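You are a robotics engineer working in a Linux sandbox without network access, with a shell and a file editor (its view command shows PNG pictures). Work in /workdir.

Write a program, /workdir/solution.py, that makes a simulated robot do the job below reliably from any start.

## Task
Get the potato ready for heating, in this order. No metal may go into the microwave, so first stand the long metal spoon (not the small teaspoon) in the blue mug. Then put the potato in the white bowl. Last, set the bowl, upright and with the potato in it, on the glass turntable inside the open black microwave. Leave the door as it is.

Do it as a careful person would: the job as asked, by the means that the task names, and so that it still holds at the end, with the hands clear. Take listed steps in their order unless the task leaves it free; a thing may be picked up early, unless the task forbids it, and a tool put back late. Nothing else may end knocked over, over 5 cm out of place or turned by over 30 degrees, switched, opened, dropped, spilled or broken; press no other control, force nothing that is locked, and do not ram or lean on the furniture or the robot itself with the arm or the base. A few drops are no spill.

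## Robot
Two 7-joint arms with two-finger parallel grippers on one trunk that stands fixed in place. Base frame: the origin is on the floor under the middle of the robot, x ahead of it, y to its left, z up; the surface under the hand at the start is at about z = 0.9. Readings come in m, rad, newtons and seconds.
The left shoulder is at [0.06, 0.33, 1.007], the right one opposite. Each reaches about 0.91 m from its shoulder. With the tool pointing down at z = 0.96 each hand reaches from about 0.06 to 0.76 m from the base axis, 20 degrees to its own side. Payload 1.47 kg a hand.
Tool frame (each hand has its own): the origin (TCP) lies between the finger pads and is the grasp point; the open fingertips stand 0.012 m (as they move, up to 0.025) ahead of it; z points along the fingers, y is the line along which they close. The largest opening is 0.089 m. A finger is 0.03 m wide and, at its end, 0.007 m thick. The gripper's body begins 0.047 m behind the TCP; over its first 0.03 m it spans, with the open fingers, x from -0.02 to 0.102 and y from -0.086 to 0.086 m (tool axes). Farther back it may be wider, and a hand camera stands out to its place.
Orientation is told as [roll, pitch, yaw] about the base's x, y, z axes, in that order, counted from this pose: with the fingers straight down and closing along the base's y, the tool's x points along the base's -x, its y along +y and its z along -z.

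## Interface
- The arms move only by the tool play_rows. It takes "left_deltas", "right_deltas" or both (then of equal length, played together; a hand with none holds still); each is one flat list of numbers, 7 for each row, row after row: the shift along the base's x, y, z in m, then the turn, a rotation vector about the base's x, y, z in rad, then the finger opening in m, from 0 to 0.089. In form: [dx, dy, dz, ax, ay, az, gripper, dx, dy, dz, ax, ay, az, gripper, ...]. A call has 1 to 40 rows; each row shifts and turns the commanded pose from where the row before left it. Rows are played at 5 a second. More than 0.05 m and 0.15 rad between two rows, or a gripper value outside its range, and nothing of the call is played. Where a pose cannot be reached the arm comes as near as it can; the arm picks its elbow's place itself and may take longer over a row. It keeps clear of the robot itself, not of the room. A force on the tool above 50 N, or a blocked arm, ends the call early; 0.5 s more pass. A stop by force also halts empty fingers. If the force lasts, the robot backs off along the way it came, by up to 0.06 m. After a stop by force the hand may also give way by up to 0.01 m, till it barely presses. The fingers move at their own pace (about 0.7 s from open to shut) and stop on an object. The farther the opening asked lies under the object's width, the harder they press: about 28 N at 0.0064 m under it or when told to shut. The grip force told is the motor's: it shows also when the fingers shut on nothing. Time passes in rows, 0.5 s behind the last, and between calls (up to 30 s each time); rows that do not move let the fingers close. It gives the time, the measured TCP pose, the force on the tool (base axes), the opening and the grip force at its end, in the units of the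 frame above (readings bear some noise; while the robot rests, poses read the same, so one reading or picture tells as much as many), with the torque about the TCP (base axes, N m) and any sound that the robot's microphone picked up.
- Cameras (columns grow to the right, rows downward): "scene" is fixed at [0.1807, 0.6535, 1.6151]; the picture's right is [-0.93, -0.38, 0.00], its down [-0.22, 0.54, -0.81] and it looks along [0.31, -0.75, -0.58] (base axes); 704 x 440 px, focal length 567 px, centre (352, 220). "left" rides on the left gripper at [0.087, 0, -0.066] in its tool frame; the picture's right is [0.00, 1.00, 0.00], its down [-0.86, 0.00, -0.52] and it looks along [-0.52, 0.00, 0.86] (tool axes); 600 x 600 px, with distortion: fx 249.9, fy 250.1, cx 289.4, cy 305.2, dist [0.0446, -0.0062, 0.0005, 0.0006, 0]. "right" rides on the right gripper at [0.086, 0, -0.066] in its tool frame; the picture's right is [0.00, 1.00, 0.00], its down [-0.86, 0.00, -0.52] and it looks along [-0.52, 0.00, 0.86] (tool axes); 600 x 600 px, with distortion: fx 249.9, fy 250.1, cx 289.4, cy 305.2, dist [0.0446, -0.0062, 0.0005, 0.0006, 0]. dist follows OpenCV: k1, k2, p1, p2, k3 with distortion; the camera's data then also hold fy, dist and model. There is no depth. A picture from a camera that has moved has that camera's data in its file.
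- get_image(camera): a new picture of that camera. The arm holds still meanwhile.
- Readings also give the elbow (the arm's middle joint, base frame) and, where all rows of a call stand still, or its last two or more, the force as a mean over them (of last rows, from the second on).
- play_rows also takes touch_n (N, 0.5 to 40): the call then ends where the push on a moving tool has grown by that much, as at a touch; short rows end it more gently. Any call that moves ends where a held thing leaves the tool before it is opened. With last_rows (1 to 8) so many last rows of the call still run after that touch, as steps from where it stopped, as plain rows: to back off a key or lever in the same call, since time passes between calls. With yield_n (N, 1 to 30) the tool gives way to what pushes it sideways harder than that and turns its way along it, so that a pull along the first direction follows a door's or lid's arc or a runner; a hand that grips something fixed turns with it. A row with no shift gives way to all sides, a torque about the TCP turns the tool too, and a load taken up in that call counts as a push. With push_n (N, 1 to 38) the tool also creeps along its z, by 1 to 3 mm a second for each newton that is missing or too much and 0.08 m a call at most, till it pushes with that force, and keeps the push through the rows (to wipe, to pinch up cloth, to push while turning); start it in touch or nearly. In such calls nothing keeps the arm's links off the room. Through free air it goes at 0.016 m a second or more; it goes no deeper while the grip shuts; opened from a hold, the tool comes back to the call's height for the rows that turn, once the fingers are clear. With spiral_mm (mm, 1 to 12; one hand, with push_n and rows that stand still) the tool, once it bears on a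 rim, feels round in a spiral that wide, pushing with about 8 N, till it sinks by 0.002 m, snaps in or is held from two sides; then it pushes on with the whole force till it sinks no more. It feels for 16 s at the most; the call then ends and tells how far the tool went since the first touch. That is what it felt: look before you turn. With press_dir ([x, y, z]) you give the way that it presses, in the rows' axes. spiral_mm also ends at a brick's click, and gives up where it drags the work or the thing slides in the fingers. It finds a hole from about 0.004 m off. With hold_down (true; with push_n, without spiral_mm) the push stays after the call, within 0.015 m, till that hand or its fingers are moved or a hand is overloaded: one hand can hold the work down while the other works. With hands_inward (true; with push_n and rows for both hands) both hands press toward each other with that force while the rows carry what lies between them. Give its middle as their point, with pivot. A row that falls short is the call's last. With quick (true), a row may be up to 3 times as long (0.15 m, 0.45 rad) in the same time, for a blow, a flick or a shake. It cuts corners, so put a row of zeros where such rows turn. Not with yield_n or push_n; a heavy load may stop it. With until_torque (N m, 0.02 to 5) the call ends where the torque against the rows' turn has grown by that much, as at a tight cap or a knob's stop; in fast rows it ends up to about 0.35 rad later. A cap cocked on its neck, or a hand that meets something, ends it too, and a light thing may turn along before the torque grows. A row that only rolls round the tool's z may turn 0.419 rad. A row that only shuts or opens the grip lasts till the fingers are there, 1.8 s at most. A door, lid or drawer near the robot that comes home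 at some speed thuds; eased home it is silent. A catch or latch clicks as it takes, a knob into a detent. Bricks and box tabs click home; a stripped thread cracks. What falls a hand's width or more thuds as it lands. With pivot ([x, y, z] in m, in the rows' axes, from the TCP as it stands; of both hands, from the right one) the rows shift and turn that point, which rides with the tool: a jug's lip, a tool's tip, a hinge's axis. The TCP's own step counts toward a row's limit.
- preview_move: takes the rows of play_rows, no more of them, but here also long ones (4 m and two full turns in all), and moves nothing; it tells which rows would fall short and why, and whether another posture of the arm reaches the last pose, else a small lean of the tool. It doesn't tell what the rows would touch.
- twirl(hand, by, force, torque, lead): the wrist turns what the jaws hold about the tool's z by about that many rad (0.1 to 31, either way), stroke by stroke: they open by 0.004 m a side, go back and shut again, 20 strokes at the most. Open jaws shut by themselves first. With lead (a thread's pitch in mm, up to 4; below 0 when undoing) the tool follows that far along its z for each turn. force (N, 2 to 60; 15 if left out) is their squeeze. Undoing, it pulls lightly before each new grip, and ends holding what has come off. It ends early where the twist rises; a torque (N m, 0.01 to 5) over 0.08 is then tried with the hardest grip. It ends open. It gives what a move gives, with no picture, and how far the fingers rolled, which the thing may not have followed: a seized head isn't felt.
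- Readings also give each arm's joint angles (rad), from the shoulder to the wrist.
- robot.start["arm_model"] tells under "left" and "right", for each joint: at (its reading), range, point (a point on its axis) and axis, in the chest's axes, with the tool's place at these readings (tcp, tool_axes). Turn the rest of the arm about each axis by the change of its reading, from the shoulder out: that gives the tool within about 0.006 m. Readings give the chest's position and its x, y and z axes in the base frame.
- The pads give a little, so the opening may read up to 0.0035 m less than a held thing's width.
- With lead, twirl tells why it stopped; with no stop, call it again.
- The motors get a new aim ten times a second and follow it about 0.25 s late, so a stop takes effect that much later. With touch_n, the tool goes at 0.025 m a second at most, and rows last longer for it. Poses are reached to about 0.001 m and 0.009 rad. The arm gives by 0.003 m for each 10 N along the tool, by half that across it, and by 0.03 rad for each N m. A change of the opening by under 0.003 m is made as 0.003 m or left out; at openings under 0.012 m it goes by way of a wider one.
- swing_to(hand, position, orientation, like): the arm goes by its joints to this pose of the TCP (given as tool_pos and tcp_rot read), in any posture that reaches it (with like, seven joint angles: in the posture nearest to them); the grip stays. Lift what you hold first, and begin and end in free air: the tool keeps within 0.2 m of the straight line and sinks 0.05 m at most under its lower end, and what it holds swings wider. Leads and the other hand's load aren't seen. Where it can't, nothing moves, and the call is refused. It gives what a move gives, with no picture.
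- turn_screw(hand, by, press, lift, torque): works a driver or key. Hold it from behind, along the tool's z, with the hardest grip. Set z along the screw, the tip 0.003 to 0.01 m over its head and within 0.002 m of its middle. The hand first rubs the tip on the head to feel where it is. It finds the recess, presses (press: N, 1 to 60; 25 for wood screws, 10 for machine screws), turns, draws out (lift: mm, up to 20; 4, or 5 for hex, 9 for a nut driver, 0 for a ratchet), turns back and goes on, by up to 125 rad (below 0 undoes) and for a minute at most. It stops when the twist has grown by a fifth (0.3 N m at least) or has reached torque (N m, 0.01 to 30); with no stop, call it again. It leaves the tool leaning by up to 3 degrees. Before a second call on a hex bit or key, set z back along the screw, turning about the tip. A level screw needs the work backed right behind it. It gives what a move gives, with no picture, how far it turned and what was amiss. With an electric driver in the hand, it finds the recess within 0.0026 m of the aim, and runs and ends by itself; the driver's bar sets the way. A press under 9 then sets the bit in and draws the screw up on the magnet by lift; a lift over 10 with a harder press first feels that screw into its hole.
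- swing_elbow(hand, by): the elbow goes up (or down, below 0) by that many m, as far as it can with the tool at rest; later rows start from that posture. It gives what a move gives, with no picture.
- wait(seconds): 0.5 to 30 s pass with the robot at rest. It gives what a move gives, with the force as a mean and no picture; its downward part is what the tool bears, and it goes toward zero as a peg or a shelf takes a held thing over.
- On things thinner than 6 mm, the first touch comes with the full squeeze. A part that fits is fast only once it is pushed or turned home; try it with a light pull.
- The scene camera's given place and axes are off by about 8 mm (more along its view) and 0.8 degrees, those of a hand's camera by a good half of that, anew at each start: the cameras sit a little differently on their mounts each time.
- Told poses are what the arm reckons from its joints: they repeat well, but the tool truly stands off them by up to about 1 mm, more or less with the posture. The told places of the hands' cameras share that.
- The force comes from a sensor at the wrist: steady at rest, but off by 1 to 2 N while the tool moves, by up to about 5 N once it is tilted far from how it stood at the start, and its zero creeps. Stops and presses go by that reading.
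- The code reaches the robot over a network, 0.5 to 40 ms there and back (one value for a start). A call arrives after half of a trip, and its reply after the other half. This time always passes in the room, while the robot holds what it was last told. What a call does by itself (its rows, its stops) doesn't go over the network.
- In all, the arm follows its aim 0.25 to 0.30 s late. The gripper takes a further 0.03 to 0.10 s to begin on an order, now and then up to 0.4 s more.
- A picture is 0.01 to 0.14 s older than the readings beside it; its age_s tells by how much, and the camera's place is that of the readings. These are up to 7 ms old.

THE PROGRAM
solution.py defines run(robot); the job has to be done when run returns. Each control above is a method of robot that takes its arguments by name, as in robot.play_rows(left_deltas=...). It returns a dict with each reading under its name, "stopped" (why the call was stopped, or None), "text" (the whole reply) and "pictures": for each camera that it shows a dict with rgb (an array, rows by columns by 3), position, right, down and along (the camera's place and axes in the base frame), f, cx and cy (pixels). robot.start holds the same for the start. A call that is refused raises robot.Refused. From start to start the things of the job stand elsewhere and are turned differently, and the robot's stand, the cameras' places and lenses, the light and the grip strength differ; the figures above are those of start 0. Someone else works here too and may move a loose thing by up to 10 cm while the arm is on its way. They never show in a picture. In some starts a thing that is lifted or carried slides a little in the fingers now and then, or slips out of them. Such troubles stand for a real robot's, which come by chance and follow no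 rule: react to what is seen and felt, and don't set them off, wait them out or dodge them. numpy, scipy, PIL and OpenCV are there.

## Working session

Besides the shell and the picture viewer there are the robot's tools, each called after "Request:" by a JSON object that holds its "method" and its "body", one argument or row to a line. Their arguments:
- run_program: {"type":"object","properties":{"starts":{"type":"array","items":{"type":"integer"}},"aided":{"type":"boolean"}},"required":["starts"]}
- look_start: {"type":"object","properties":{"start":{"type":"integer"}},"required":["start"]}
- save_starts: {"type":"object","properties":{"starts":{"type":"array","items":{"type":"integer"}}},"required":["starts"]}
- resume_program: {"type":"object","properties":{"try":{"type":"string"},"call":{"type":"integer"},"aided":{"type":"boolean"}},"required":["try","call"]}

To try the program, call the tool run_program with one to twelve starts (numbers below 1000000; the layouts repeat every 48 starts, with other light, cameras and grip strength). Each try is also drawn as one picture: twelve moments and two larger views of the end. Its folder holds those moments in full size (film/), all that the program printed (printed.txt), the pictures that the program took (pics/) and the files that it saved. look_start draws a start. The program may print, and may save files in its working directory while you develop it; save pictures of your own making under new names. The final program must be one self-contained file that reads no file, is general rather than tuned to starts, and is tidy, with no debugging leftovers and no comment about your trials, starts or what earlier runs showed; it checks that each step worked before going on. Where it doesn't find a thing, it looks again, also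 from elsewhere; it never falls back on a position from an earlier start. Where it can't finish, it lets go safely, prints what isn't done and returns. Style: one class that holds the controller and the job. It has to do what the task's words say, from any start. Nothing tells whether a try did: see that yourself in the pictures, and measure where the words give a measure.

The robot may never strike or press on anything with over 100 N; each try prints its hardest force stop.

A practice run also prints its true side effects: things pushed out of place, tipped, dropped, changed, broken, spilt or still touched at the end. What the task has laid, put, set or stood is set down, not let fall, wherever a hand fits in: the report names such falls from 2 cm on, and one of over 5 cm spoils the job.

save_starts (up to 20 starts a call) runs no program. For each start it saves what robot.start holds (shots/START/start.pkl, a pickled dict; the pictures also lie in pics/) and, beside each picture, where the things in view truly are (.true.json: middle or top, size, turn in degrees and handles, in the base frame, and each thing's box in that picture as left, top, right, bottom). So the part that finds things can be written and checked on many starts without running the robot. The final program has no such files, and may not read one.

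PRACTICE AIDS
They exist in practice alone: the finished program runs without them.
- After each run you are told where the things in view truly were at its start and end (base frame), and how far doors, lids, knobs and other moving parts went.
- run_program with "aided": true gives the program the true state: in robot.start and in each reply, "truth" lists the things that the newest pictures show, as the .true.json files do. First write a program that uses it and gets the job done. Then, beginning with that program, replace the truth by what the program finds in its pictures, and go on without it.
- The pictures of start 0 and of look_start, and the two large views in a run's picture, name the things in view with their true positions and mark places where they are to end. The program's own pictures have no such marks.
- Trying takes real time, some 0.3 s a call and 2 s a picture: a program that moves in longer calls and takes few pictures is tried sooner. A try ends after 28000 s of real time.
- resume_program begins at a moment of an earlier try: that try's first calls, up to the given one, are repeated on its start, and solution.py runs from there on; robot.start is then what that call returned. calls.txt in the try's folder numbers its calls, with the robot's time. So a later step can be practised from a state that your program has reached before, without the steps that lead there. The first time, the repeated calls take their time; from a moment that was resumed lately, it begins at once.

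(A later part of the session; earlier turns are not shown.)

```bash
cd /workdir; ls; ls src dev runs; cat src/a_head.py
```

```text
dev
pics
runs
shots
solution.py
src
start0
dev:
base.py
cam.py
gs.py
kin.py
links.py
meas.py
mock.py
montage.py
ns.py
truth.py

runs:
004_start0
005_start12
006_start0

src:
a_head.py
c_motion.py
x_dev1.py
"""Stand the spoon in the mug, put the potato in the bowl, set the bowl in the microwave.

The right hand does the work; the left hand holds its camera over the counter. Each move is
tried first on a model of the arm and of what the cameras have found.
"""
import itertools
from types import SimpleNamespace as Record

import cv2
import numpy as np
from scipy import ndimage, optimize
from scipy.spatial.transform import Rotation

UP = np.array([0.0, 0.0, 1.0])
HAND_DOWN = np.diag([-1.0, 1.0, -1.0])
WIDE = 0.089
COUNTER = 0.9

# Sizes of the things, in m.
BOWL_RADIUS, BOWL_HEIGHT, BOWL_FLOOR = 0.0745, 0.068, 0.009
BOWL_WALL = np.array([[0.0, 0.005], [0.028, 0.005], [0.042, 0.015], [0.053, 0.025],
                      [0.061, 0.037], [0.0665, 0.049], [0.0725, 0.066]])  # (radius, height), mid-wall
BOWL_FLARE = 17.0  # degrees by which the wall leans out at the rim
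MUG_RADIUS, MUG_HEIGHT, MUG_FLOOR, MUG_HANDLE = 0.039, 0.095, 0.008, 0.078
POTATO_HALF = np.array([0.0455, 0.033, 0.0265])
SPOON_LENGTH, SPOON_GRIP = 0.189, 0.150  # the grip is counted from the tip of the head

# The microwave in its own frame: origin under the turntable's middle, x inward, y to the left.
OVEN_FRONT, OVEN_BACK, OVEN_RIGHT, OVEN_LEFT = -0.148, 0.135, -0.160, 0.142
OVEN_FLOOR, OVEN_CEILING, TURNTABLE = COUNTER + 0.047, COUNTER + 0.143 + 0.1, COUNTER + 0.065
TURNTABLE_RADIUS = 0.1225
DOOR_HINGE, DOOR_LENGTH, DOOR_ANGLE = (-0.1555, 0.176), 0.378, 169.5

# Capsules round the right arm's links, all joints at zero, from the shoulder: joint, ends, radius.
LINKS = [(1, (0, 0.07, 0), (0, 0.07, 0.13), 0.056),
         (1, (0, 0.07, 0.13), (0, -0.005, 0.135), 0.056),
         (2, (0, 0, 0.19), (0.052, 0.025, 0.293), 0.055),
         (3, (0.052, -0.068, 0.293), (-0.025, -0.065, 0.37), 0.052),
         (3, (-0.025, -0.065, 0.37), (-0.025, 0.005, 0.38), 0.052),
         (4, (-0.025, 0, 0.44), (-0.025, -0.06, 0.55), 0.043),
         (4, (-0.025, -0.06, 0.55), (-0.025, -0.06, 0.636), 0.047),
         (5, (-0.025, 0.015, 0.636), (-0.101, 0, 0.636), 0.047),
         (6, (-0.101, 0, 0.66), (-0.101, 0, 0.73), 0.040)]


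class Unfinished(Exception):
    """A step cannot be done."""


# ---------------------------------------------------------------- geometry

def norm(v):
    return np.linalg.norm(v, axis=-1)


def unit(v):
    v = np.asarray(v, float)
    return v / norm(v)[..., None]


def turn(axis, degrees):
    return Rotation.from_rotvec(unit(axis) * np.radians(degrees)).as_matrix()


def level(degrees):
    """The horizontal unit vector with this heading."""
    return np.array([np.cos(np.radians(degrees)), np.sin(np.radians(degrees)), 0.0])


def heading_of(v):
    return float(np.degrees(np.arctan2(v[1], v[0])))


def at_height(point, z):
    return np.array([point[0], point[1], z])


def axes(z, x):
    """The rotation matrix with this z axis and its x axis nearest to x."""
    z = unit(z)
    x = unit(x - z * (z @ x))
    return np.column_stack([x, np.cross(z, x), z])


def hand_axes(heading, tilt=0.0, roll=0.0):
    """Fingers down, tilted toward the heading and rolled to its left; the camera is behind."""
    return turn(UP, heading) @ turn([0, -1, 0], tilt) @ turn([1, 0, 0], roll) @ HAND_DOWN


def turn_between(first, second):
    return Rotation.from_matrix(second @ np.swapaxes(first, -1, -2)).as_rotvec()


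def in_steps(poses, shift=0.012, angle=0.08):
    """Poses along the straight legs between the given ones, both ends included."""
    steps = [poses[0]]
    for (p, r), (q, s) in zip(poses, poses[1:]):
        twist = turn_between(r, s)
        count = max(1, int(np.ceil(max(norm(q - p) / shift, norm(twist) / angle))))
        shares = np.arange(1, count + 1) / count
        turns = Rotation.from_rotvec(np.outer(shares, twist)).as_matrix()
        steps += [(p + share * (q - p), t @ r) for share, t in zip(shares, turns)]
    return steps


def ring(radius, count):
    angles = np.linspace(0, 2 * np.pi, count, endpoint=False)
    return radius * np.column_stack([np.cos(angles), np.sin(angles), np.zeros(count)])


def grid(*ranges):
    return np.array(list(itertools.product(*ranges)), float)


def hand_points(opening):
    """Points on the outside of the hand, in tool axes, at this opening."""
    crank = np.arcsin((opening / 2 - 0.009) / 0.055)
    tip, inner = 0.055 * np.cos(crank) - 0.030, opening / 2
    knuckle = [0.035 + 0.057 * np.sin(crank + 0.42), -0.091 + 0.057 * np.cos(crank + 0.42)]
    finger = np.vstack([
        grid([-0.016, 0, 0.016], [inner, inner + 0.007], tip - np.linspace(0, 0.038, 5)),
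        grid([-0.01, 0.01], [inner + 0.014], tip - np.linspace(0.009, 0.04, 4)),
        np.linspace([-0.014, inner + 0.014, tip - 0.04], [-0.008, *knuckle], 5),
        np.linspace([0.014, inner + 0.014, tip - 0.04], [0.008, *knuckle], 5),
        np.linspace([0, *knuckle], [0, 0.05, -0.085], 3)])
    body = [grid([-0.02, 0, 0.026], np.linspace(-0.044, 0.044, 5), [-0.047])]
    circle = ring(1, 20)
    for share in np.linspace(0.05, 1, 8):
        x, y, _ = (np.sign(circle) * np.abs(circle) ** (0.35 + 0.3 * share)).T
        x = x * np.where(x > 0, min(0.028 + 0.014 * share, 0.037), 0.021 + 0.016 * share)
        body.append(np.column_stack([x, y * (0.051 - 0.006 * share ** 3), 0 * x - 0.047 - 0.093 * share]))
    body += [ring(0.038, 14) - z * UP for z in np.linspace(0.155, 0.215, 5)]
    body.append(grid([-0.056], [-0.016, 0, 0.016], np.linspace(-0.122, -0.08, 4)))
    body.append(grid([-0.01, 0.01], [-0.053], [-0.172, -0.15]))
    camera = grid([-0.0135, 0, 0.0135], [-0.014, 0, 0.014], [-0.024, -0.012, 0]) @ axes(
        [-0.517, 0, 0.856], np.array([1.0, 0, 0])).T + [0.087, 0, -0.066]
    strut = np.linspace([0.037, 0, -0.118], [0.087, 0, -0.085], 5)
    return np.vstack([finger, finger * [1, -1, 1], *body, camera, strut])


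def bowl_points():
    """Points on the outside of a bowl that stands at the origin."""
    return np.vstack([ring(0.032, 12)] + [ring(r + 0.002, 24) + (z + 0.002) * UP for r, z in BOWL_WALL[3::3]])


# ---------------------------------------------------------------- solids, as distance functions

def box(origin, heading, low, high):
    frame, middle, half = turn(UP, heading), np.add(high, low) / 2, np.subtract(high, low) / 2

    def distance(points):
        outside = np.abs((points - origin) @ frame - middle) - half
        return norm(np.maximum(outside, 0)) + np.minimum(outside.max(-1), 0)
    return distance


def cylinder(centre, radius, top):
    def distance(points):
        side, above = norm(points[..., :2] - centre[:2]) - radius, points[..., 2] - top
        return np.hypot(np.maximum(side, 0), np.maximum(above, 0)) + np.minimum(np.maximum(side, above), 0)
    return distance


def capsule(first, second, radius):
    def distance(points):
        share = np.clip((points - first) @ (second - first) / norm(second - first) ** 2, 0, 1)
        return norm(points - first - share[..., None] * (second - first)) - radius
    return distance


def balls(centres, radii):
    def distance(points):
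        squares = (points ** 2).sum(-1)[..., None] - 2 * points @ centres.T + (centres ** 2).sum(-1)
        return (np.sqrt(np.maximum(squares, 0)) - radii).min(-1)
    return distance


def bowl_shell(foot):
    pieces = [capsule(a, b, 0.0025) for a, b in zip(BOWL_WALL, BOWL_WALL[1:])]

    def distance(points):
        section = np.stack([norm(points[..., :2] - foot[:2]), points[..., 2] - foot[2]], -1)
        return np.min([piece(section) for piece in pieces], axis=0)
    return distance
```

```bash
cd /workdir; cat src/c_motion.py
```

```text
# ---------------------------------------------------------------- the controller and the job

class PotatoJob:
    def __init__(self, robot):
        self.robot = robot
        self.state = robot.start
        self.random = np.random.default_rng(0)
        self.arms = {hand: self.arm_at_zero(hand) for hand in ("left", "right")}
        self.opening = {"left": WIDE, "right": WIDE}
        self.mounts = {hand: np.zeros(6) for hand in self.arms}
        self.oven = self.bowl = self.mug = self.potato = self.spoon = None
        self.first_reach = self.reach_to_the_right()

    # ------------------------------------------------------------ arm model

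    def arm_at_zero(self, hand):
        """The arm's joint axes, tool and link spheres with all joints at zero."""
        model = self.robot.start["arm_model"][hand]
        chest = np.array(self.robot.start["chest position"])
        arm = Record(points=np.array(model["point"]) + chest, axes=unit(model["axis"]),
                     tcp=np.array(model["tcp"]) + chest, limits=np.array(model["range"]),
                     tool=Rotation.from_matrix(np.array(model["tool_axes"]).T).as_matrix())
        zero = self.forward(arm, -np.array([model["at"]]))
        arm.points, arm.axes, arm.tcp, arm.tool = zero.points[0], zero.axes[0], zero.tcp[0], zero.tool[0]
        mirror = np.array([1, -1 if hand == "left" else 1, 1])
        arm.centres = arm.points[0] + mirror * np.vstack([np.linspace(a, b, 4) for _, a, b, _ in LINKS])
        arm.joint_of = np.repeat([link[0] for link in LINKS], 4)
        arm.radii = np.repeat([link[3] for link in LINKS], 4)
        return arm

    @staticmethod
    def forward(arm, postures):
        """Forward kinematics for many postures at once."""
        count = len(postures)
        own = Rotation.from_rotvec((postures[:, :, None] * arm.axes).reshape(-1, 3)).as_matrix()
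        own = own.reshape(count, 7, 3, 3)
        turns, shifts = np.empty((count, 7, 3, 3)), np.empty((count, 7, 3))
        total, shift = np.eye(3), np.zeros(3)
        for joint, point in enumerate(arm.points):
            shift = shift + total @ point
            total = total @ own[:, joint]
            shift = shift - total @ point
            turns[:, joint], shifts[:, joint] = total, shift
        return Record(turns=turns, shifts=shifts, tcp=total @ arm.tcp + shift, tool=total @ arm.tool,
                      points=np.einsum("njab,jb->nja", turns, arm.points) + shifts,
                      axes=np.einsum("njab,jb->nja", turns, arm.axes))

    @staticmethod
    def jacobian(chain):
        levers = np.cross(chain.axes, chain.tcp[:, None] - chain.points)
        return np.concatenate([levers, 0.3 * chain.axes], axis=2).transpose(0, 2, 1)

    def solve(self, hand, postures, pose, rounds):
        """Bring each posture to the pose by least joint motion, as the arm does; tell which got there."""
        arm = self.arms[hand]
        for left in range(rounds, -1, -1):
            chain = self.forward(arm, postures)
            error = np.hstack([pose[0] - chain.tcp, 0.3 * turn_between(chain.tool, pose[1])])
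            if not left or norm(error).max() < 2e-4:
                break
            jacobian = self.jacobian(chain)
            across = jacobian.transpose(0, 2, 1)
            step = (across @ np.linalg.solve(jacobian @ across + 1e-4 * np.eye(6), error[..., None]))[..., 0]
            step *= np.minimum(1, 0.35 / (np.abs(step).max(1, keepdims=True) + 1e-9))
            postures = np.clip(postures + step, *arm.limits.T)
        inside = ((postures > arm.limits[:, 0] + 0.06) & (postures < arm.limits[:, 1] - 0.06)).all(1)
        return postures, inside & (norm(error) < 0.001) & (postures[:, 3] > 0.6)

    def postures_for(self, hand, pose):
        seeds = grid([-1.4, -0.7, 0, 0.7, 1.4], [0.2], [-1.2, -0.4, 0.4, 1.2], [1.7], [0], [1.4], [-2, 0, 2])
        postures, reached = self.solve(hand, np.vstack([self.joints(hand), seeds]), pose, 40)
        return postures[reached]

    def link_centres(self, hand, chain):
        arm = self.arms[hand]
        turns, shifts = chain.turns[:, arm.joint_of], chain.shifts[:, arm.joint_of]
        return np.einsum("nkab,kb->nka", turns, arm.centres) + shifts

    def reach_to_the_right(self):
        arm = self.arms["right"]
        centres = self.link_centres("right", self.forward(arm, self.joints("right")[None]))[0]
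        return (centres[:, 1] - arm.radii).min()

    # ------------------------------------------------------------ room model

    def in_oven(self, x, y, z=0.0):
        return at_height(self.oven.centre, z) + turn(UP, self.oven.heading) @ [x, y, 0]

    def solids(self, hand, ignore=()):
        """What the arm has to keep clear of, but for the things named in ignore."""
        origin = np.zeros(3)
        other = "left" if hand == "right" else "right"
        chain = self.forward(self.arms[other], self.joints(other)[None])
        spots = np.array([[0, -0.05, -0.015], [0, 0.05, -0.015], [0, -0.045, -0.07], [0, 0.045, -0.07],
                          [0.075, 0, -0.08], [0, 0, -0.12]]) @ chain.tool[0].T + chain.tcp[0]
        found = {"post": cylinder(np.array([-0.1, 0.0]), 0.09, 2.0),
                 "other arm": balls(np.vstack([self.link_centres(other, chain)[0], spots]),
                                    np.append(self.arms[other].radii, [0.05] * len(spots)) + 0.015)}
        if self.oven is None:
            found["unseen"] = box(origin, 0, (0.3, -2, 0), (2, 2, COUNTER + 0.255))
            found["unseen far"] = box(origin, 0, (0.62, -2, 0), (2, 2, 3))
            found["wall"] = lambda points: points[..., 1] - min(self.first_reach - 0.008, -0.48)
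        else:
            found.update(self.oven_solids())
        if self.bowl is not None:
            found["bowl"] = bowl_shell(self.bowl)
        if self.mug is not None:
            found["mug"] = cylinder(self.mug.centre, MUG_RADIUS, COUNTER + MUG_HEIGHT)
            if self.mug.handle is None:
                found["mug handle"] = cylinder(self.mug.centre, MUG_HANDLE, COUNTER + 0.085)
            else:
                found["mug handle"] = box(self.mug.centre, self.mug.handle, (0, -0.01, 0), (MUG_HANDLE, 0.01, 0.085))
        if self.potato is not None:
            half = level(self.potato.heading) * (POTATO_HALF[0] - 0.029)
            found["potato"] = capsule(self.potato.centre - half, self.potato.centre + half, 0.031)
        if self.spoon is not None:
            found["spoon"] = capsule(self.spoon.tip, self.spoon.end, self.spoon.doubt + 0.008)
        return {name: solid for name, solid in found.items() if name not in ignore}

    def oven_solids(self):
        """The microwave with its door, the counter, and the side wall that its back corner stands at."""
        place = (at_height(self.oven.centre, 0), self.oven.heading)
        top = COUNTER + 0.275
        corner = self.in_oven(0.14, -0.285)
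        hinge = (self.in_oven(*DOOR_HINGE), self.oven.heading + DOOR_ANGLE)
        return {"counter": box(np.zeros(3), 0, (0.17, -2, 0), (2, 2, COUNTER)),
                "wall": lambda points: points[..., 1] - corner[1],
                "oven floor": box(*place, (OVEN_FRONT, -0.3, 0), (0.2, 0.18, OVEN_FLOOR)),
                "oven roof": box(*place, (OVEN_FRONT, -0.3, OVEN_CEILING), (0.2, 0.18, top + 0.1)),
                "oven left": box(*place, (OVEN_FRONT, OVEN_LEFT, 0), (0.2, 0.18, top)),
                "oven right": box(*place, (OVEN_FRONT, -0.3, 0), (0.2, OVEN_RIGHT, top)),
                "oven back": box(*place, (OVEN_BACK, -0.3, 0), (0.2, 0.18, top)),
                "panel": box(*place, (OVEN_FRONT - 0.035, -0.3, 0), (0, -0.185, top)),
                "corner": box(at_height(corner, 0), 0, (-0.41, 0, 0), (0, 0.095, COUNTER + 0.17)),
                "turntable": cylinder(self.oven.centre, TURNTABLE_RADIUS, TURNTABLE + 0.006),
                "door": box(*hinge, (0, -0.025, 0), (DOOR_LENGTH, 0.017, top)),
                "latch": box(*hinge, (DOOR_LENGTH - 0.035, 0, COUNTER + 0.05), (DOOR_LENGTH, 0.032, top - 0.04))}

    @staticmethod
    def gaps(solids, points, radii=0.0):
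        """For each set of points (second-last axis), the least distance to any of the solids."""
        low, high = points.min(-2), points.max(-2)
        middle, spread = (low + high) / 2, norm(high - low) / 2 + np.max(radii)
        least = np.full(len(points), 0.05)
        for solid in solids.values():
            near = solid(middle) - spread < least
            if near.any():
                least[near] = np.minimum(least[near], (solid(points[near]) - radii).min(-1))
        return least

    def tool_gap(self, points, poses, ignore=(), hand="right"):
        """The least room that these points, given in tool axes, have on the way through the poses."""
        steps = in_steps(poses)
        places, turns = np.array([p for p, _ in steps]), np.array([r for _, r in steps])
        return self.gaps(self.solids(hand, ignore), points @ turns.transpose(0, 2, 1) + places[:, None]).min()

    def arm_gaps(self, hand, postures, solids, with_hand=False):
        """For each posture the least room of the links, against the solids and the arm itself."""
        arm = self.arms[hand]
        chain = self.forward(arm, postures)
        centres = self.link_centres(hand, chain)
        least = self.gaps(solids, centres, arm.radii)
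        points = hand_points(self.opening[hand]) @ chain.tool.transpose(0, 2, 1) + chain.tcp[:, None]
        if with_hand:
            least = np.minimum(least, self.gaps(solids, points))
        inner, outer = arm.joint_of <= 2, np.flatnonzero(arm.joint_of >= 4)[4:]
        wrist = norm(centres[:, outer, None] - centres[:, None, inner]) - arm.radii[outer, None] - arm.radii[inner]
        lens = chain.tool @ [0.09, 0, -0.08] + chain.tcp
        own = norm(centres[:, arm.joint_of <= 4] - lens[:, None]) - arm.radii[arm.joint_of <= 4] - 0.025
        base = cylinder(arm.points[0], 0.065, arm.points[0][2] + 0.05)
        return np.min([least, wrist.min((1, 2)), own.min(1), base(points[:, ::6]).min(1),
                       (base(centres[:, outer]) - arm.radii[outer]).min(1)], axis=0)

    def path_gaps(self, hand, postures, poses, ignore=()):
        """For each starting posture, the links' least room on the way through the poses; -1 if it falls short."""
        solids = self.solids(hand, ignore)
        least, alive = np.full(len(postures), 0.05), np.arange(len(postures))
        for pose in in_steps(poses, 0.025, 0.12):
            following, reached = self.solve(hand, postures, pose, 4)
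            reached &= np.abs(following - postures).max(1) < 0.4
            room = np.where(reached, self.arm_gaps(hand, following, solids), -1)
            least[alive] = np.minimum(least[alive], room)
            postures, alive = following[room > 0], alive[room > 0]
            if not len(alive):
                break
        return least

    def best_posture(self, hand, poses, ignore=()):
        """The posture at the first pose from which the arm follows the others best, or None."""
        postures = self.postures_for(hand, poses[0])
        if not len(postures):
            return None
        room = self.path_gaps(hand, postures, poses, ignore)
        merit = np.minimum(room, 0.035) - 0.002 * norm(postures - self.joints(hand))
        return postures[np.argmax(np.where(room > 0.01, merit, -1))] if room.max() > 0.01 else None

    # ------------------------------------------------------------ moving

    def joints(self, hand):
        return np.array(self.state[hand + "_joint angles"])

    def pose(self, hand="right"):
        turned = Rotation.from_euler("xyz", self.state[hand + "_tcp_rot"]).as_matrix()
        return np.array(self.state[hand + "_tool_pos"]), turned @ HAND_DOWN

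    def joint_route(self, hand, goal):
        """Postures that lead to the goal through free air, or None."""
        solids, start = self.solids(hand), self.joints(hand)
        arm = self.arms[hand]
        needed = min(0.015, self.arm_gaps(hand, np.array([start, goal]), solids, True).min() - 0.002)

        def free(first, second):
            line = np.linspace(first, second, int(np.abs(second - first).max() / 0.04) + 2)
            return all(self.arm_gaps(hand, part, solids, True).min() > needed for part in (line[::6], line))

        def raised(posture, by):
            chain = self.forward(arm, posture[None])
            return self.solve(hand, posture[None], (chain.tcp[0] + by * UP, chain.tool[0]), 12)[0][0]

        if free(start, goal):
            return [goal]
        ends = [(start, goal)] + [(raised(start, by), raised(goal, by)) for by in (0.06, 0.12, 0.2)]
        ends = [(a, b) for a, b in ends if free(start, a) and free(b, goal)]
        for spread in np.linspace(0, 0.8, 40):
            for first, last in ends:
                middle = np.clip((first + last) / 2 + self.random.normal(0, spread, 7), *(0.95 * arm.limits.T))
                if free(first, middle) and free(middle, last):
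                    return [first, middle, last, goal]
        return None

    def swing_through(self, hand, route):
        """Go by the joints through these postures; tell whether the arm got there."""
        for goal in route:
            start = self.joints(hand)
            away = np.abs((goal - start) * [1, 1, 1, 1, 1, 1, 0.6]).max()
            if away < 0.01:
                continue
            for posture in np.linspace(start, goal, int(away / 0.7) + 2)[1:]:
                chain = self.forward(self.arms[hand], posture[None])
                angles = Rotation.from_matrix(chain.tool[0] @ HAND_DOWN).as_euler("xyz")
                try:
                    self.state = self.robot.swing_to(hand=hand, position=chain.tcp[0].tolist(),
                                                     orientation=angles.tolist(), like=posture.tolist())
                except self.robot.Refused:
                    return False
                if self.state["stopped"] or np.abs(self.joints(hand) - posture).max() > 0.3:
                    return False
        return True

    def swing(self, hand, goal):
        route = self.joint_route(hand, goal)
        return route is not None and self.swing_through(hand, route)

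    def free_the_elbow(self, poses, ignore=()):
        """See that the right arm can follow the poses, if need be by turning its elbow with the tool at rest."""
        here, solids = self.pose(), self.solids("right", ignore)
        postures = self.joints("right")[None]
        as_it_is = self.path_gaps("right", postures, [here] + poses, ignore)[0]
        if as_it_is > 0.012:
            return True
        walks = []
        for sign in (1, -1):
            walk, way = [postures[0]], None
            for _ in range(24):
                idle = np.linalg.svd(self.jacobian(self.forward(self.arms["right"], walk[-1][None]))[0])[2][-1]
                way = idle * (sign if way is None else np.sign(idle @ way))
                following, reached = self.solve("right", (walk[-1] + 0.15 * way)[None], here, 4)
                if not reached[0] or self.arm_gaps("right", following, solids)[0] < 0.008:
                    break
                walk.append(following[0])
            walks += [walk[1:end + 1] for end in range(1, len(walk))]
        if walks:
            room = self.path_gaps("right", np.array([walk[-1] for walk in walks]), [here] + poses, ignore)
            best = np.argmax(np.minimum(room, 0.03) - 0.0005 * np.array([len(walk) for walk in walks]))
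            if room[best] > max(as_it_is, 0.006):
                return self.swing_through("right", walks[best][::-3][::-1])
        return as_it_is > 0.004

    def play(self, rows, **options):
        self.state = self.robot.play_rows(right_deltas=np.ravel(rows).tolist(), **options)
        return not self.state["stopped"]

    def follow(self, poses, speed=0.12, **options):
        """Move the right hand along straight legs through the poses; tell whether nothing stopped it."""
        steps = in_steps([self.pose()] + poses, speed / 5, min(0.12, speed))
        rows = [[*(q - p), *turn_between(r, s), self.opening["right"]] for (p, r), (q, s) in zip(steps, steps[1:])]
        return all(self.play(rows[first:first + 40], **options) for first in range(0, len(rows), 40))

    def set_fingers(self, opening, rows=2):
        """Bring the right fingers to this opening, over so many rows; give the opening that they reach."""
        begin = min(self.state["right_opening"], WIDE)
        self.opening["right"] = opening
        self.play([[0] * 6 + [max(0.0, value)] for value in np.linspace(begin, opening, rows)[1:]]
                  + [[0] * 6 + [opening]] * 2)
        return self.state["right_opening"]

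    def weight(self):
        """The downward force on the right hand, at rest."""
        self.state = self.robot.wait(seconds=0.6)
        return -self.state["right_force"][2]
```

```bash
cd /workdir; cat src/x_dev1.py; cat dev/mock.py; cat dev/cam.py; cat dev/truth.py; cat dev/meas.py
```

```text
    # ------------------------------------------------------------ dev
    def log(self, what):
        s = self.state
        print(f"{s['time']:6.1f} {what}: stop={s['stopped']} p={s['right_tool_pos']} F={s['right_force']} M={s['right_moment']} o={s['right_opening']} g={s['right_gripper_force']} q={s['right_joint angles']}", [l for l in s['text'].split('\n') if ':' not in l or 'sound' in l or 'heard' in l])

    def snap(self, cam, tag):
        import pickle
        r = self.robot.get_image(camera=cam)
        self.count = getattr(self, 'count', 0) + 1
        pickle.dump({'reply': r, 'last': {k: v for k, v in self.state.items() if k != 'pictures'}}, open(f'p{self.count:02d}_{tag}_{cam}.pkl', 'wb'))
        self.take_truth(r['truth'], tag)

    def take_truth(self, truth, tag=''):
        for t in truth:
            n = t['name']
            if n in ('spoon', 'mug', 'potato', 'cereal bowl'):
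                key = (t['centre'], t['yaw'], t['tilt'])
                if self.__dict__.setdefault('seen', {}).get(n) != key and t['centre'][1] < 0.5:
                    self.seen[n] = key
                    print('      truth', tag, n, key, t['foot_top_z'])
            c = np.array(t.get('centre', t.get('top', [0, 0, 0])), float)
            if n == 'microwave cavity':
                self.oven = Record(centre=c, heading=t['yaw'] + 90)
            if n == 'cereal bowl':
                self.bowl = at_height(c, c[2] - 0.034)
            if n == 'mug' and c[1] < 0.5:
                self.mug = Record(centre=at_height(c - 0.019 * level(t['yaw']), COUNTER), handle=t['yaw'])
            if n == 'potato':
                self.potato = Record(centre=c, heading=t['yaw'])
            if n == 'spoon' and t['tilt'] < 40:
                u = level(t['yaw'] + 180)
                self.spoon = Record(tip=at_height(c - 0.082 * u, 0.912), end=at_height(c + 0.085 * u, 0.997), doubt=0.0)

    def go_look(self, hand, pose, tag):
        q = self.best_posture(hand, [pose])
        ok = q is not None and self.swing(hand, q)
        self.log(f'look {tag} {ok}')
        self.snap(hand, tag)

    def start_on(self, options, ignore):
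        for merit, poses, extra in sorted(options, key=lambda o: -o[0])[:12]:
            q = self.best_posture("right", poses, ignore)
            if q is not None and self.swing("right", q):
                print('chosen', merit, extra, q.round(2))
                return poses, extra
        raise Unfinished('no way')

    def spoon_ways(self, grasp, tip, end):
        p, r = grasp
        along = unit(end - tip)
        own = axes(along, np.array([0, 1.0, 0]))
        body = np.vstack([np.linspace(tip, end, 12), tip + 0.03 * along + [[0, 0.02, 0], [0, -0.02, 0]]])
        shut, slack = hand_points(0.01), hand_points(0.04)
        options = []
        for heading in range(0, 181, 15):
            for side, lean, cost in ((0, 20, 0), (45, 18, 0.002), (-45, 18, 0.002), (90, 15, 0.004), (-90, 15, 0.004), (0, 4, 0.006), (180, 10, 0.008)):
                def held(lean, offset, z):
                    way = level(heading + side)
                    s = axes(UP + np.tan(np.radians(lean)) * way, level(heading + 90)) @ own.T
                    return at_height(self.mug.centre + offset * way, z) - s @ tip, s
                over, down = held(lean / 3, 0, COUNTER + MUG_HEIGHT + 0.022), held(lean, -0.006, COUNTER + MUG_FLOOR)
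                away = (down[0] - 0.06 * down[1][:, 2] + 0.02 * UP, down[1])
                ahead = (over[0] - 0.07 * level(heading), over[1])
                gap = min(self.tool_gap(shut, [ahead, over, down], ['spoon']), self.tool_gap(slack, [down, away], ['spoon']),
                          self.tool_gap(body, [ahead, over, down], ['spoon', 'mug', 'mug handle', 'counter']) + 0.01)
                if gap > 0.008:
                    options.append((min(gap, 0.03) - cost - 0.00008 * abs(heading - heading_of(-r[:, 0])), [ahead, over, down, away], (heading, side, lean, gap)))
        return sorted(options, key=lambda o: -o[0]), np.vstack([shut, body])

    def do_spoon(self):
        sp = self.spoon
        along = unit(sp.end - sp.tip)
        r = hand_axes(heading_of(along))
        p = sp.tip + SPOON_GRIP * along + 0.013 * UP
        self.set_fingers(0.04)
        print('gap', self.tool_gap(hand_points(0.04), [(p + 0.08 * UP, r), (p, r)], ['spoon']))
        tip, end = r.T @ (sp.tip - p), r.T @ (sp.end - p)
        ways, load = self.spoon_ways((p, r), tip, end)
        lifted = (p + 0.115 * UP - 0.02 * level(heading_of(along)), r)
        options = []
        for merit, poses, extra in ways[:20]:
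            if self.tool_gap(load, [lifted, poses[0]], ['spoon']) > 0.008:
                options.append((merit, [(p + 0.08 * UP, r), (p, r), lifted] + poses, extra))
        poses, _ = self.start_on(options, ['spoon'])
        self.log('above spoon'); self.snap('right', 'abovespoon'); self.snap('left', 'abovespoon')
        self.follow([(p + 0.03 * UP, r)]); self.follow([poses[1]], touch_n=4); self.log('at spoon'); self.snap('right', 'atspoon')
        self.set_fingers(0.0, 4); self.log('shut'); self.snap('right', 'shutspoon')
        self.follow([poses[2]], 0.08); self.log('lifted'); self.snap('right', 'liftspoon'); self.snap('left', 'liftspoon')
        self.follow([poses[3]], 0.1); self.log('ahead'); self.snap('right', 'aheadmug'); self.snap('left', 'aheadmug')
        self.follow([poses[4]], 0.1); self.log('over'); self.snap('right', 'overmug'); self.snap('left', 'overmug')
        self.follow([poses[5], (poses[5][0] - 0.008 * UP, poses[5][1])], touch_n=2.5); self.log(f'down {poses[5][0]}'); self.snap('right', 'inmug')
        self.set_fingers(0.04, 5); self.snap('right', 'released')
        self.follow([poses[6]], 0.06); self.log('away'); self.snap('right', 'away'); self.snap('left', 'away')
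        q, s = poses[5]
        self.spoon = Record(tip=q + s @ tip, end=q + s @ end, doubt=0.025)

    def do_potato(self):
        self.go_look('right', (np.array([0.40, -0.17, 1.22]), hand_axes(0, -12)), 'survey2')
        po = self.potato
        options = []
        self.set_fingers(WIDE)
        wide, held = hand_points(WIDE), hand_points(0.075)
        for flip, off, tilt, roll in itertools.product((0, 180), (0, 12, -12), (0, 15, -15), (0, 12, -12, 22, -22)):
            r = hand_axes(po.heading + flip + off, tilt, roll)
            p = at_height(po.centre, COUNTER + 0.034 + 0.0002 * abs(roll))
            above = (p - 0.09 * r[:, 2], r)
            gap = min(self.tool_gap(wide, [above, (p, r)], ['potato', 'counter']), self.tool_gap(wide, [(p, r)], ['potato']) + 0.01)
            if gap < 0.006: continue
            for h in (-60, -30, 0, 30, 60, 90, 120, 150, 180, -90, -120, -150):
                s = turn(UP, h - po.heading - flip) @ r
                q = at_height(self.bowl, p[2] + BOWL_FLOOR)
                twist = abs((h - po.heading - flip + 180) % 360 - 180)
                if twist > 100: continue
                g2 = self.tool_gap(held, [(q + 0.09 * UP, s), (q, s)], ['potato', 'bowl', 'counter'])
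                if g2 > 0.01:
                    options.append((min(gap, 0.02) + min(g2, 0.02) - 0.0003 * (abs(off) + abs(roll)) - 0.0002 * abs(tilt) - 0.00002 * twist - 0.00005 * abs((h + 90) % 180 - 90),
                                    [above, (p, r), (p + 0.11 * UP, r), (q + 0.1 * UP, s), (q, s), (q + 0.1 * UP, s)], (flip, off, tilt, roll, h, gap, g2)))
        poses, _ = self.start_on(options, ['potato'])
        self.log('above potato'); self.snap('right', 'abovepotato'); self.snap('left', 'abovepotato')
        self.follow([poses[1]], touch_n=4); self.log('at potato'); self.snap('right', 'atpotato')
        self.set_fingers(0.0, 2); self.log('shut')
        self.follow([poses[2]], 0.08); self.log('lifted'); self.snap('right', 'liftpotato')
        self.follow([poses[3]], 0.1); self.log('over'); self.snap('right', 'overbowl'); self.snap('left', 'overbowl')
        self.follow([(poses[4][0] - 0.01 * UP, poses[4][1])], touch_n=2.5); self.log(f'down {poses[4][0]}'); self.snap('right', 'inbowl')
        self.set_fingers(self.state['right_opening'] + 0.014, 5); self.log('open')
        self.follow([poses[5]], 0.06); self.log('away'); self.snap('right', 'potatoaway')

    def rim_grip(self, side, pitch, flare, depth, heading):
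        """Tool pose from the bowl's foot, for fingers that point along the heading."""
        out, ahead = np.array([0, side, 0.0]), np.array([1.0, 0, 0])
        wall = turn(ahead, -side * flare) @ UP
        z = np.cos(np.radians(pitch)) * ahead - np.sin(np.radians(pitch)) * wall
        r = axes(z, -UP)
        p = 0.0725 * out + BOWL_HEIGHT * UP - depth * wall - 0.005 * z
        t = turn(UP, heading - heading_of(z))
        return t @ p, t @ r, t @ wall

    def do_bowl(self, side=-1, pitch=38, flare=20, depth=0.010):
        self.go_look('right', (np.array([0.40, -0.17, 1.22]), hand_axes(0, -12)), 'survey3')
        self.set_fingers(0.038)
        options = []
        for heading in range(-45, 91, 15):
            p, r, wall = self.rim_grip(side, pitch, flare, depth, heading)
            p = p + self.bowl
            above = (p + 0.065 * wall, r)
            gap = self.tool_gap(hand_points(0.038), [above, (p, r)], ['bowl', 'potato', 'counter'])
            print(heading, gap, self.tool_gap(hand_points(0.038), [(p, r)], ['bowl', 'potato']), bowl_shell(self.bowl)(hand_points(0.038) @ r.T + p).min())
            if gap > 0.01:
                options.append((min(gap, 0.03) - 0.0001 * abs(heading - 20), [above, (p, r), (p + 0.1 * UP, r)], heading))
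        poses, _ = self.start_on(options, ['bowl', 'potato'])
        self.log('above bowl'); self.snap('right', 'abovebowl'); self.snap('left', 'abovebowl')
        print(self.weight())
        self.follow([poses[1]], touch_n=4); self.log('at bowl'); self.snap('right', 'atbowl')
        self.set_fingers(0.0, 5); self.log('shut'); self.snap('right', 'shutbowl')
        self.follow([(poses[1][0] + 0.02 * UP, poses[1][1])], 0.04); self.log('lift a bit'); self.snap('right', 'bowlup1')
        self.follow([poses[2]], 0.06); self.weight(); self.log('lifted'); self.snap('right', 'bowlup'); self.snap('left', 'bowlup'); self.snap('scene', 'bowlup')
        self.robot.wait(seconds=5); self.snap('right', 'bowlwait')

    def run(self):
        self.take_truth(self.robot.start['truth'])
        oven, self.oven = self.oven, None
        self.go_look('left', (np.array([0.30, 0.33, 1.36]), hand_axes(-80, 22)), 'park')
        self.oven = None
        self.go_look('right', (np.array([0.36, -0.16, 1.25]), hand_axes(0, -12)), 'survey')
        self.oven = oven
        self.go_look('right', (np.array([0.50, -0.15, 1.20]), hand_axes(-16, 25)), 'oven')
        self.do_spoon()
        self.do_potato()
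        self.do_bowl()


def run(robot):
    PotatoJob(robot).run()
import sys,time,importlib.util,numpy as np,copy,os
from truth import *; from kin import *; from base import R0
class Refused(Exception): pass
class Mock:
    Refused=Refused
    def __init__(s,n,T=None):
        s.start=start(n); s.T=list((T or truth(n)).values()); s.start['truth']=s.T
        s.arm={h:Arm(s.start,h) for h in('left','right')}; s.q={h:s.arm[h].at.copy() for h in s.arm}; s.o={h:0.089 for h in s.arm}; s.t=0; s.calls=0
    def reply(s):
        d={'stopped':None,'text':'','time':s.t}; s.calls+=1
        for h in s.arm:
            p,R,_,_=s.arm[h].fk(s.q[h]); d[h+'_tool_pos']=p.round(4).tolist(); d[h+'_tcp_rot']=Ro.from_matrix(R@R0).as_euler('xyz').round(4).tolist()
            d[h+'_joint angles']=s.q[h].round(3).tolist(); d[h+'_opening']=s.o[h]; d[h+'_force']=[0,0,0]; d[h+'_moment']=[0,0,0]; d[h+'_gripper_force']=0
        return d
    def play_rows(s,right_deltas,**k):
        h='right'; p,R,_,_=s.arm[h].fk(s.q[h])
        for r in np.array(right_deltas).reshape(-1,7):
            assert np.linalg.norm(r[:3])<=.05 and np.linalg.norm(r[3:6])<=.15 and 0<=r[6]<=.089
            p=p+r[:3]; R=Ro.from_rotvec(r[3:6]).as_matrix()@R; s.q[h],ok=s.arm[h].ik(p,R,s.q[h]); s.t+=.2; s.o[h]=r[6] if r[6]>0 else getattr(s,'shut',0.01)
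            if not ok: print('MOCK: out of reach')
        return s.reply()
    def swing_to(s,hand,position,orientation,like):
        s.q[hand]=np.array(like); s.t+=1.5; return s.reply()
    def wait(s,seconds): s.t+=seconds; return s.reply()
    def get_image(s,camera): return {'truth':s.T,'pictures':{}}
def load(f='/workdir/solution.py'):
    sp=importlib.util.spec_from_file_location('sol',f); m=importlib.util.module_from_spec(sp); sp.loader.exec_module(m); return m
if __name__=='__main__':
    m=load(); os.makedirs('/tmp/mock',exist_ok=True); os.chdir('/tmp/mock')
    for n in sys.argv[1:]:
        t=time.time(); m.run(Mock(int(n))); print('cpu',time.time()-t)
import numpy as np, cv2, json
class Cam:
    def __init__(s,d,rgb=None):
        s.p=np.array(d['position'],float); s.R=np.column_stack([d['right'],d['down'],d['along']]).astype(float)
        s.K=np.array([[d['f'],0,d['cx']],[0,d.get('fy',d['f']),d['cy']],[0,0,1.]]); s.dist=np.array(d.get('dist',[0]*5),float)
        s.rgb=d['rgb'] if rgb is None else rgb
    @staticmethod
    def load(f):
        return Cam(json.load(open(f+'.json')),cv2.imread(f+'.png')[:,:,::-1].copy())
    def rays(s,uv):
        n=cv2.undistortPoints(np.array(uv,float).reshape(-1,1,2),s.K,s.dist).reshape(-1,2)
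        d=np.c_[n,np.ones(len(n))]@s.R.T
        return d/np.linalg.norm(d,axis=1)[:,None]
    def onz(s,uv,z):
        d=s.rays(uv); return s.p+d*((z-s.p[2])/d[:,2])[:,None]
    def proj(s,X):
        c=(np.array(X,float).reshape(-1,3)-s.p)@s.R
        return cv2.projectPoints(c,np.zeros(3),np.zeros(3),s.K,s.dist)[0].reshape(-1,2)
def tri(obs):
    A=np.zeros((3,3));b=np.zeros(3);L=[]
    for c,uv in obs:
        d=c.rays(uv)[0];M=np.eye(3)-np.outer(d,d);A+=M;b+=M@c.p;L.append((M,c.p))
    X=np.linalg.solve(A,b); return X,max(np.linalg.norm(M@(X-p)) for M,p in L)
import json,glob,os,pickle
def truth(s):
    T={}
    for f in glob.glob(f'/workdir/shots/{s}/pics/*.true.json'):
        for t in json.load(open(f))['things']: T[t['name']]=t
    return T
def start(s): return pickle.load(open(f'/workdir/shots/{s}/start.pkl','rb'))
def starts(): return sorted(int(x) for x in os.listdir('/workdir/shots') if os.path.exists(f'/workdir/shots/{x}/start.pkl'))
from cam import *; from base import *; from montage import *
import pickle
def load(f):
    d=pickle.load(open(f,'rb')); c=list(d['reply']['pictures'].values())[0]; return Cam(c),d['last']
def pose(l,h): return np.array(l[h+'_tool_pos']), Ro.from_euler('xyz',l[h+'_tcp_rot']).as_matrix()@R0
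def plane(c,o,a,b,ra,rb,res=0.0005,grid=0.02):
    A,Bb=np.meshgrid(np.arange(ra[0],ra[1],res),np.arange(rb[1],rb[0],-res))
    uv=c.proj(o+A[...,None]*a+Bb[...,None]*b).astype(np.float32).reshape(*A.shape,2)
    im=cv2.remap(c.rgb[:,:,::-1],uv[...,0],uv[...,1],cv2.INTER_CUBIC)
    im=(255*(im/255.)**0.6).astype(np.uint8).copy()
    for t in np.arange(np.ceil(ra[0]/grid),ra[1]/grid)*grid:
        x=int((t-ra[0])/res); cv2.line(im,(x,0),(x,im.shape[0]),(0,200,0),1); cv2.putText(im,'%d'%round(t*1000),(x+2,12),0,0.4,(0,0,255))
    for t in np.arange(np.ceil(rb[0]/grid),rb[1]/grid)*grid:
        y=int((rb[1]-t)/res); cv2.line(im,(0,y),(im.shape[1],y),(0,200,0),1); cv2.putText(im,'%d'%round(t*1000),(2,y-2),0,0.4,(0,0,255))
    return im
```

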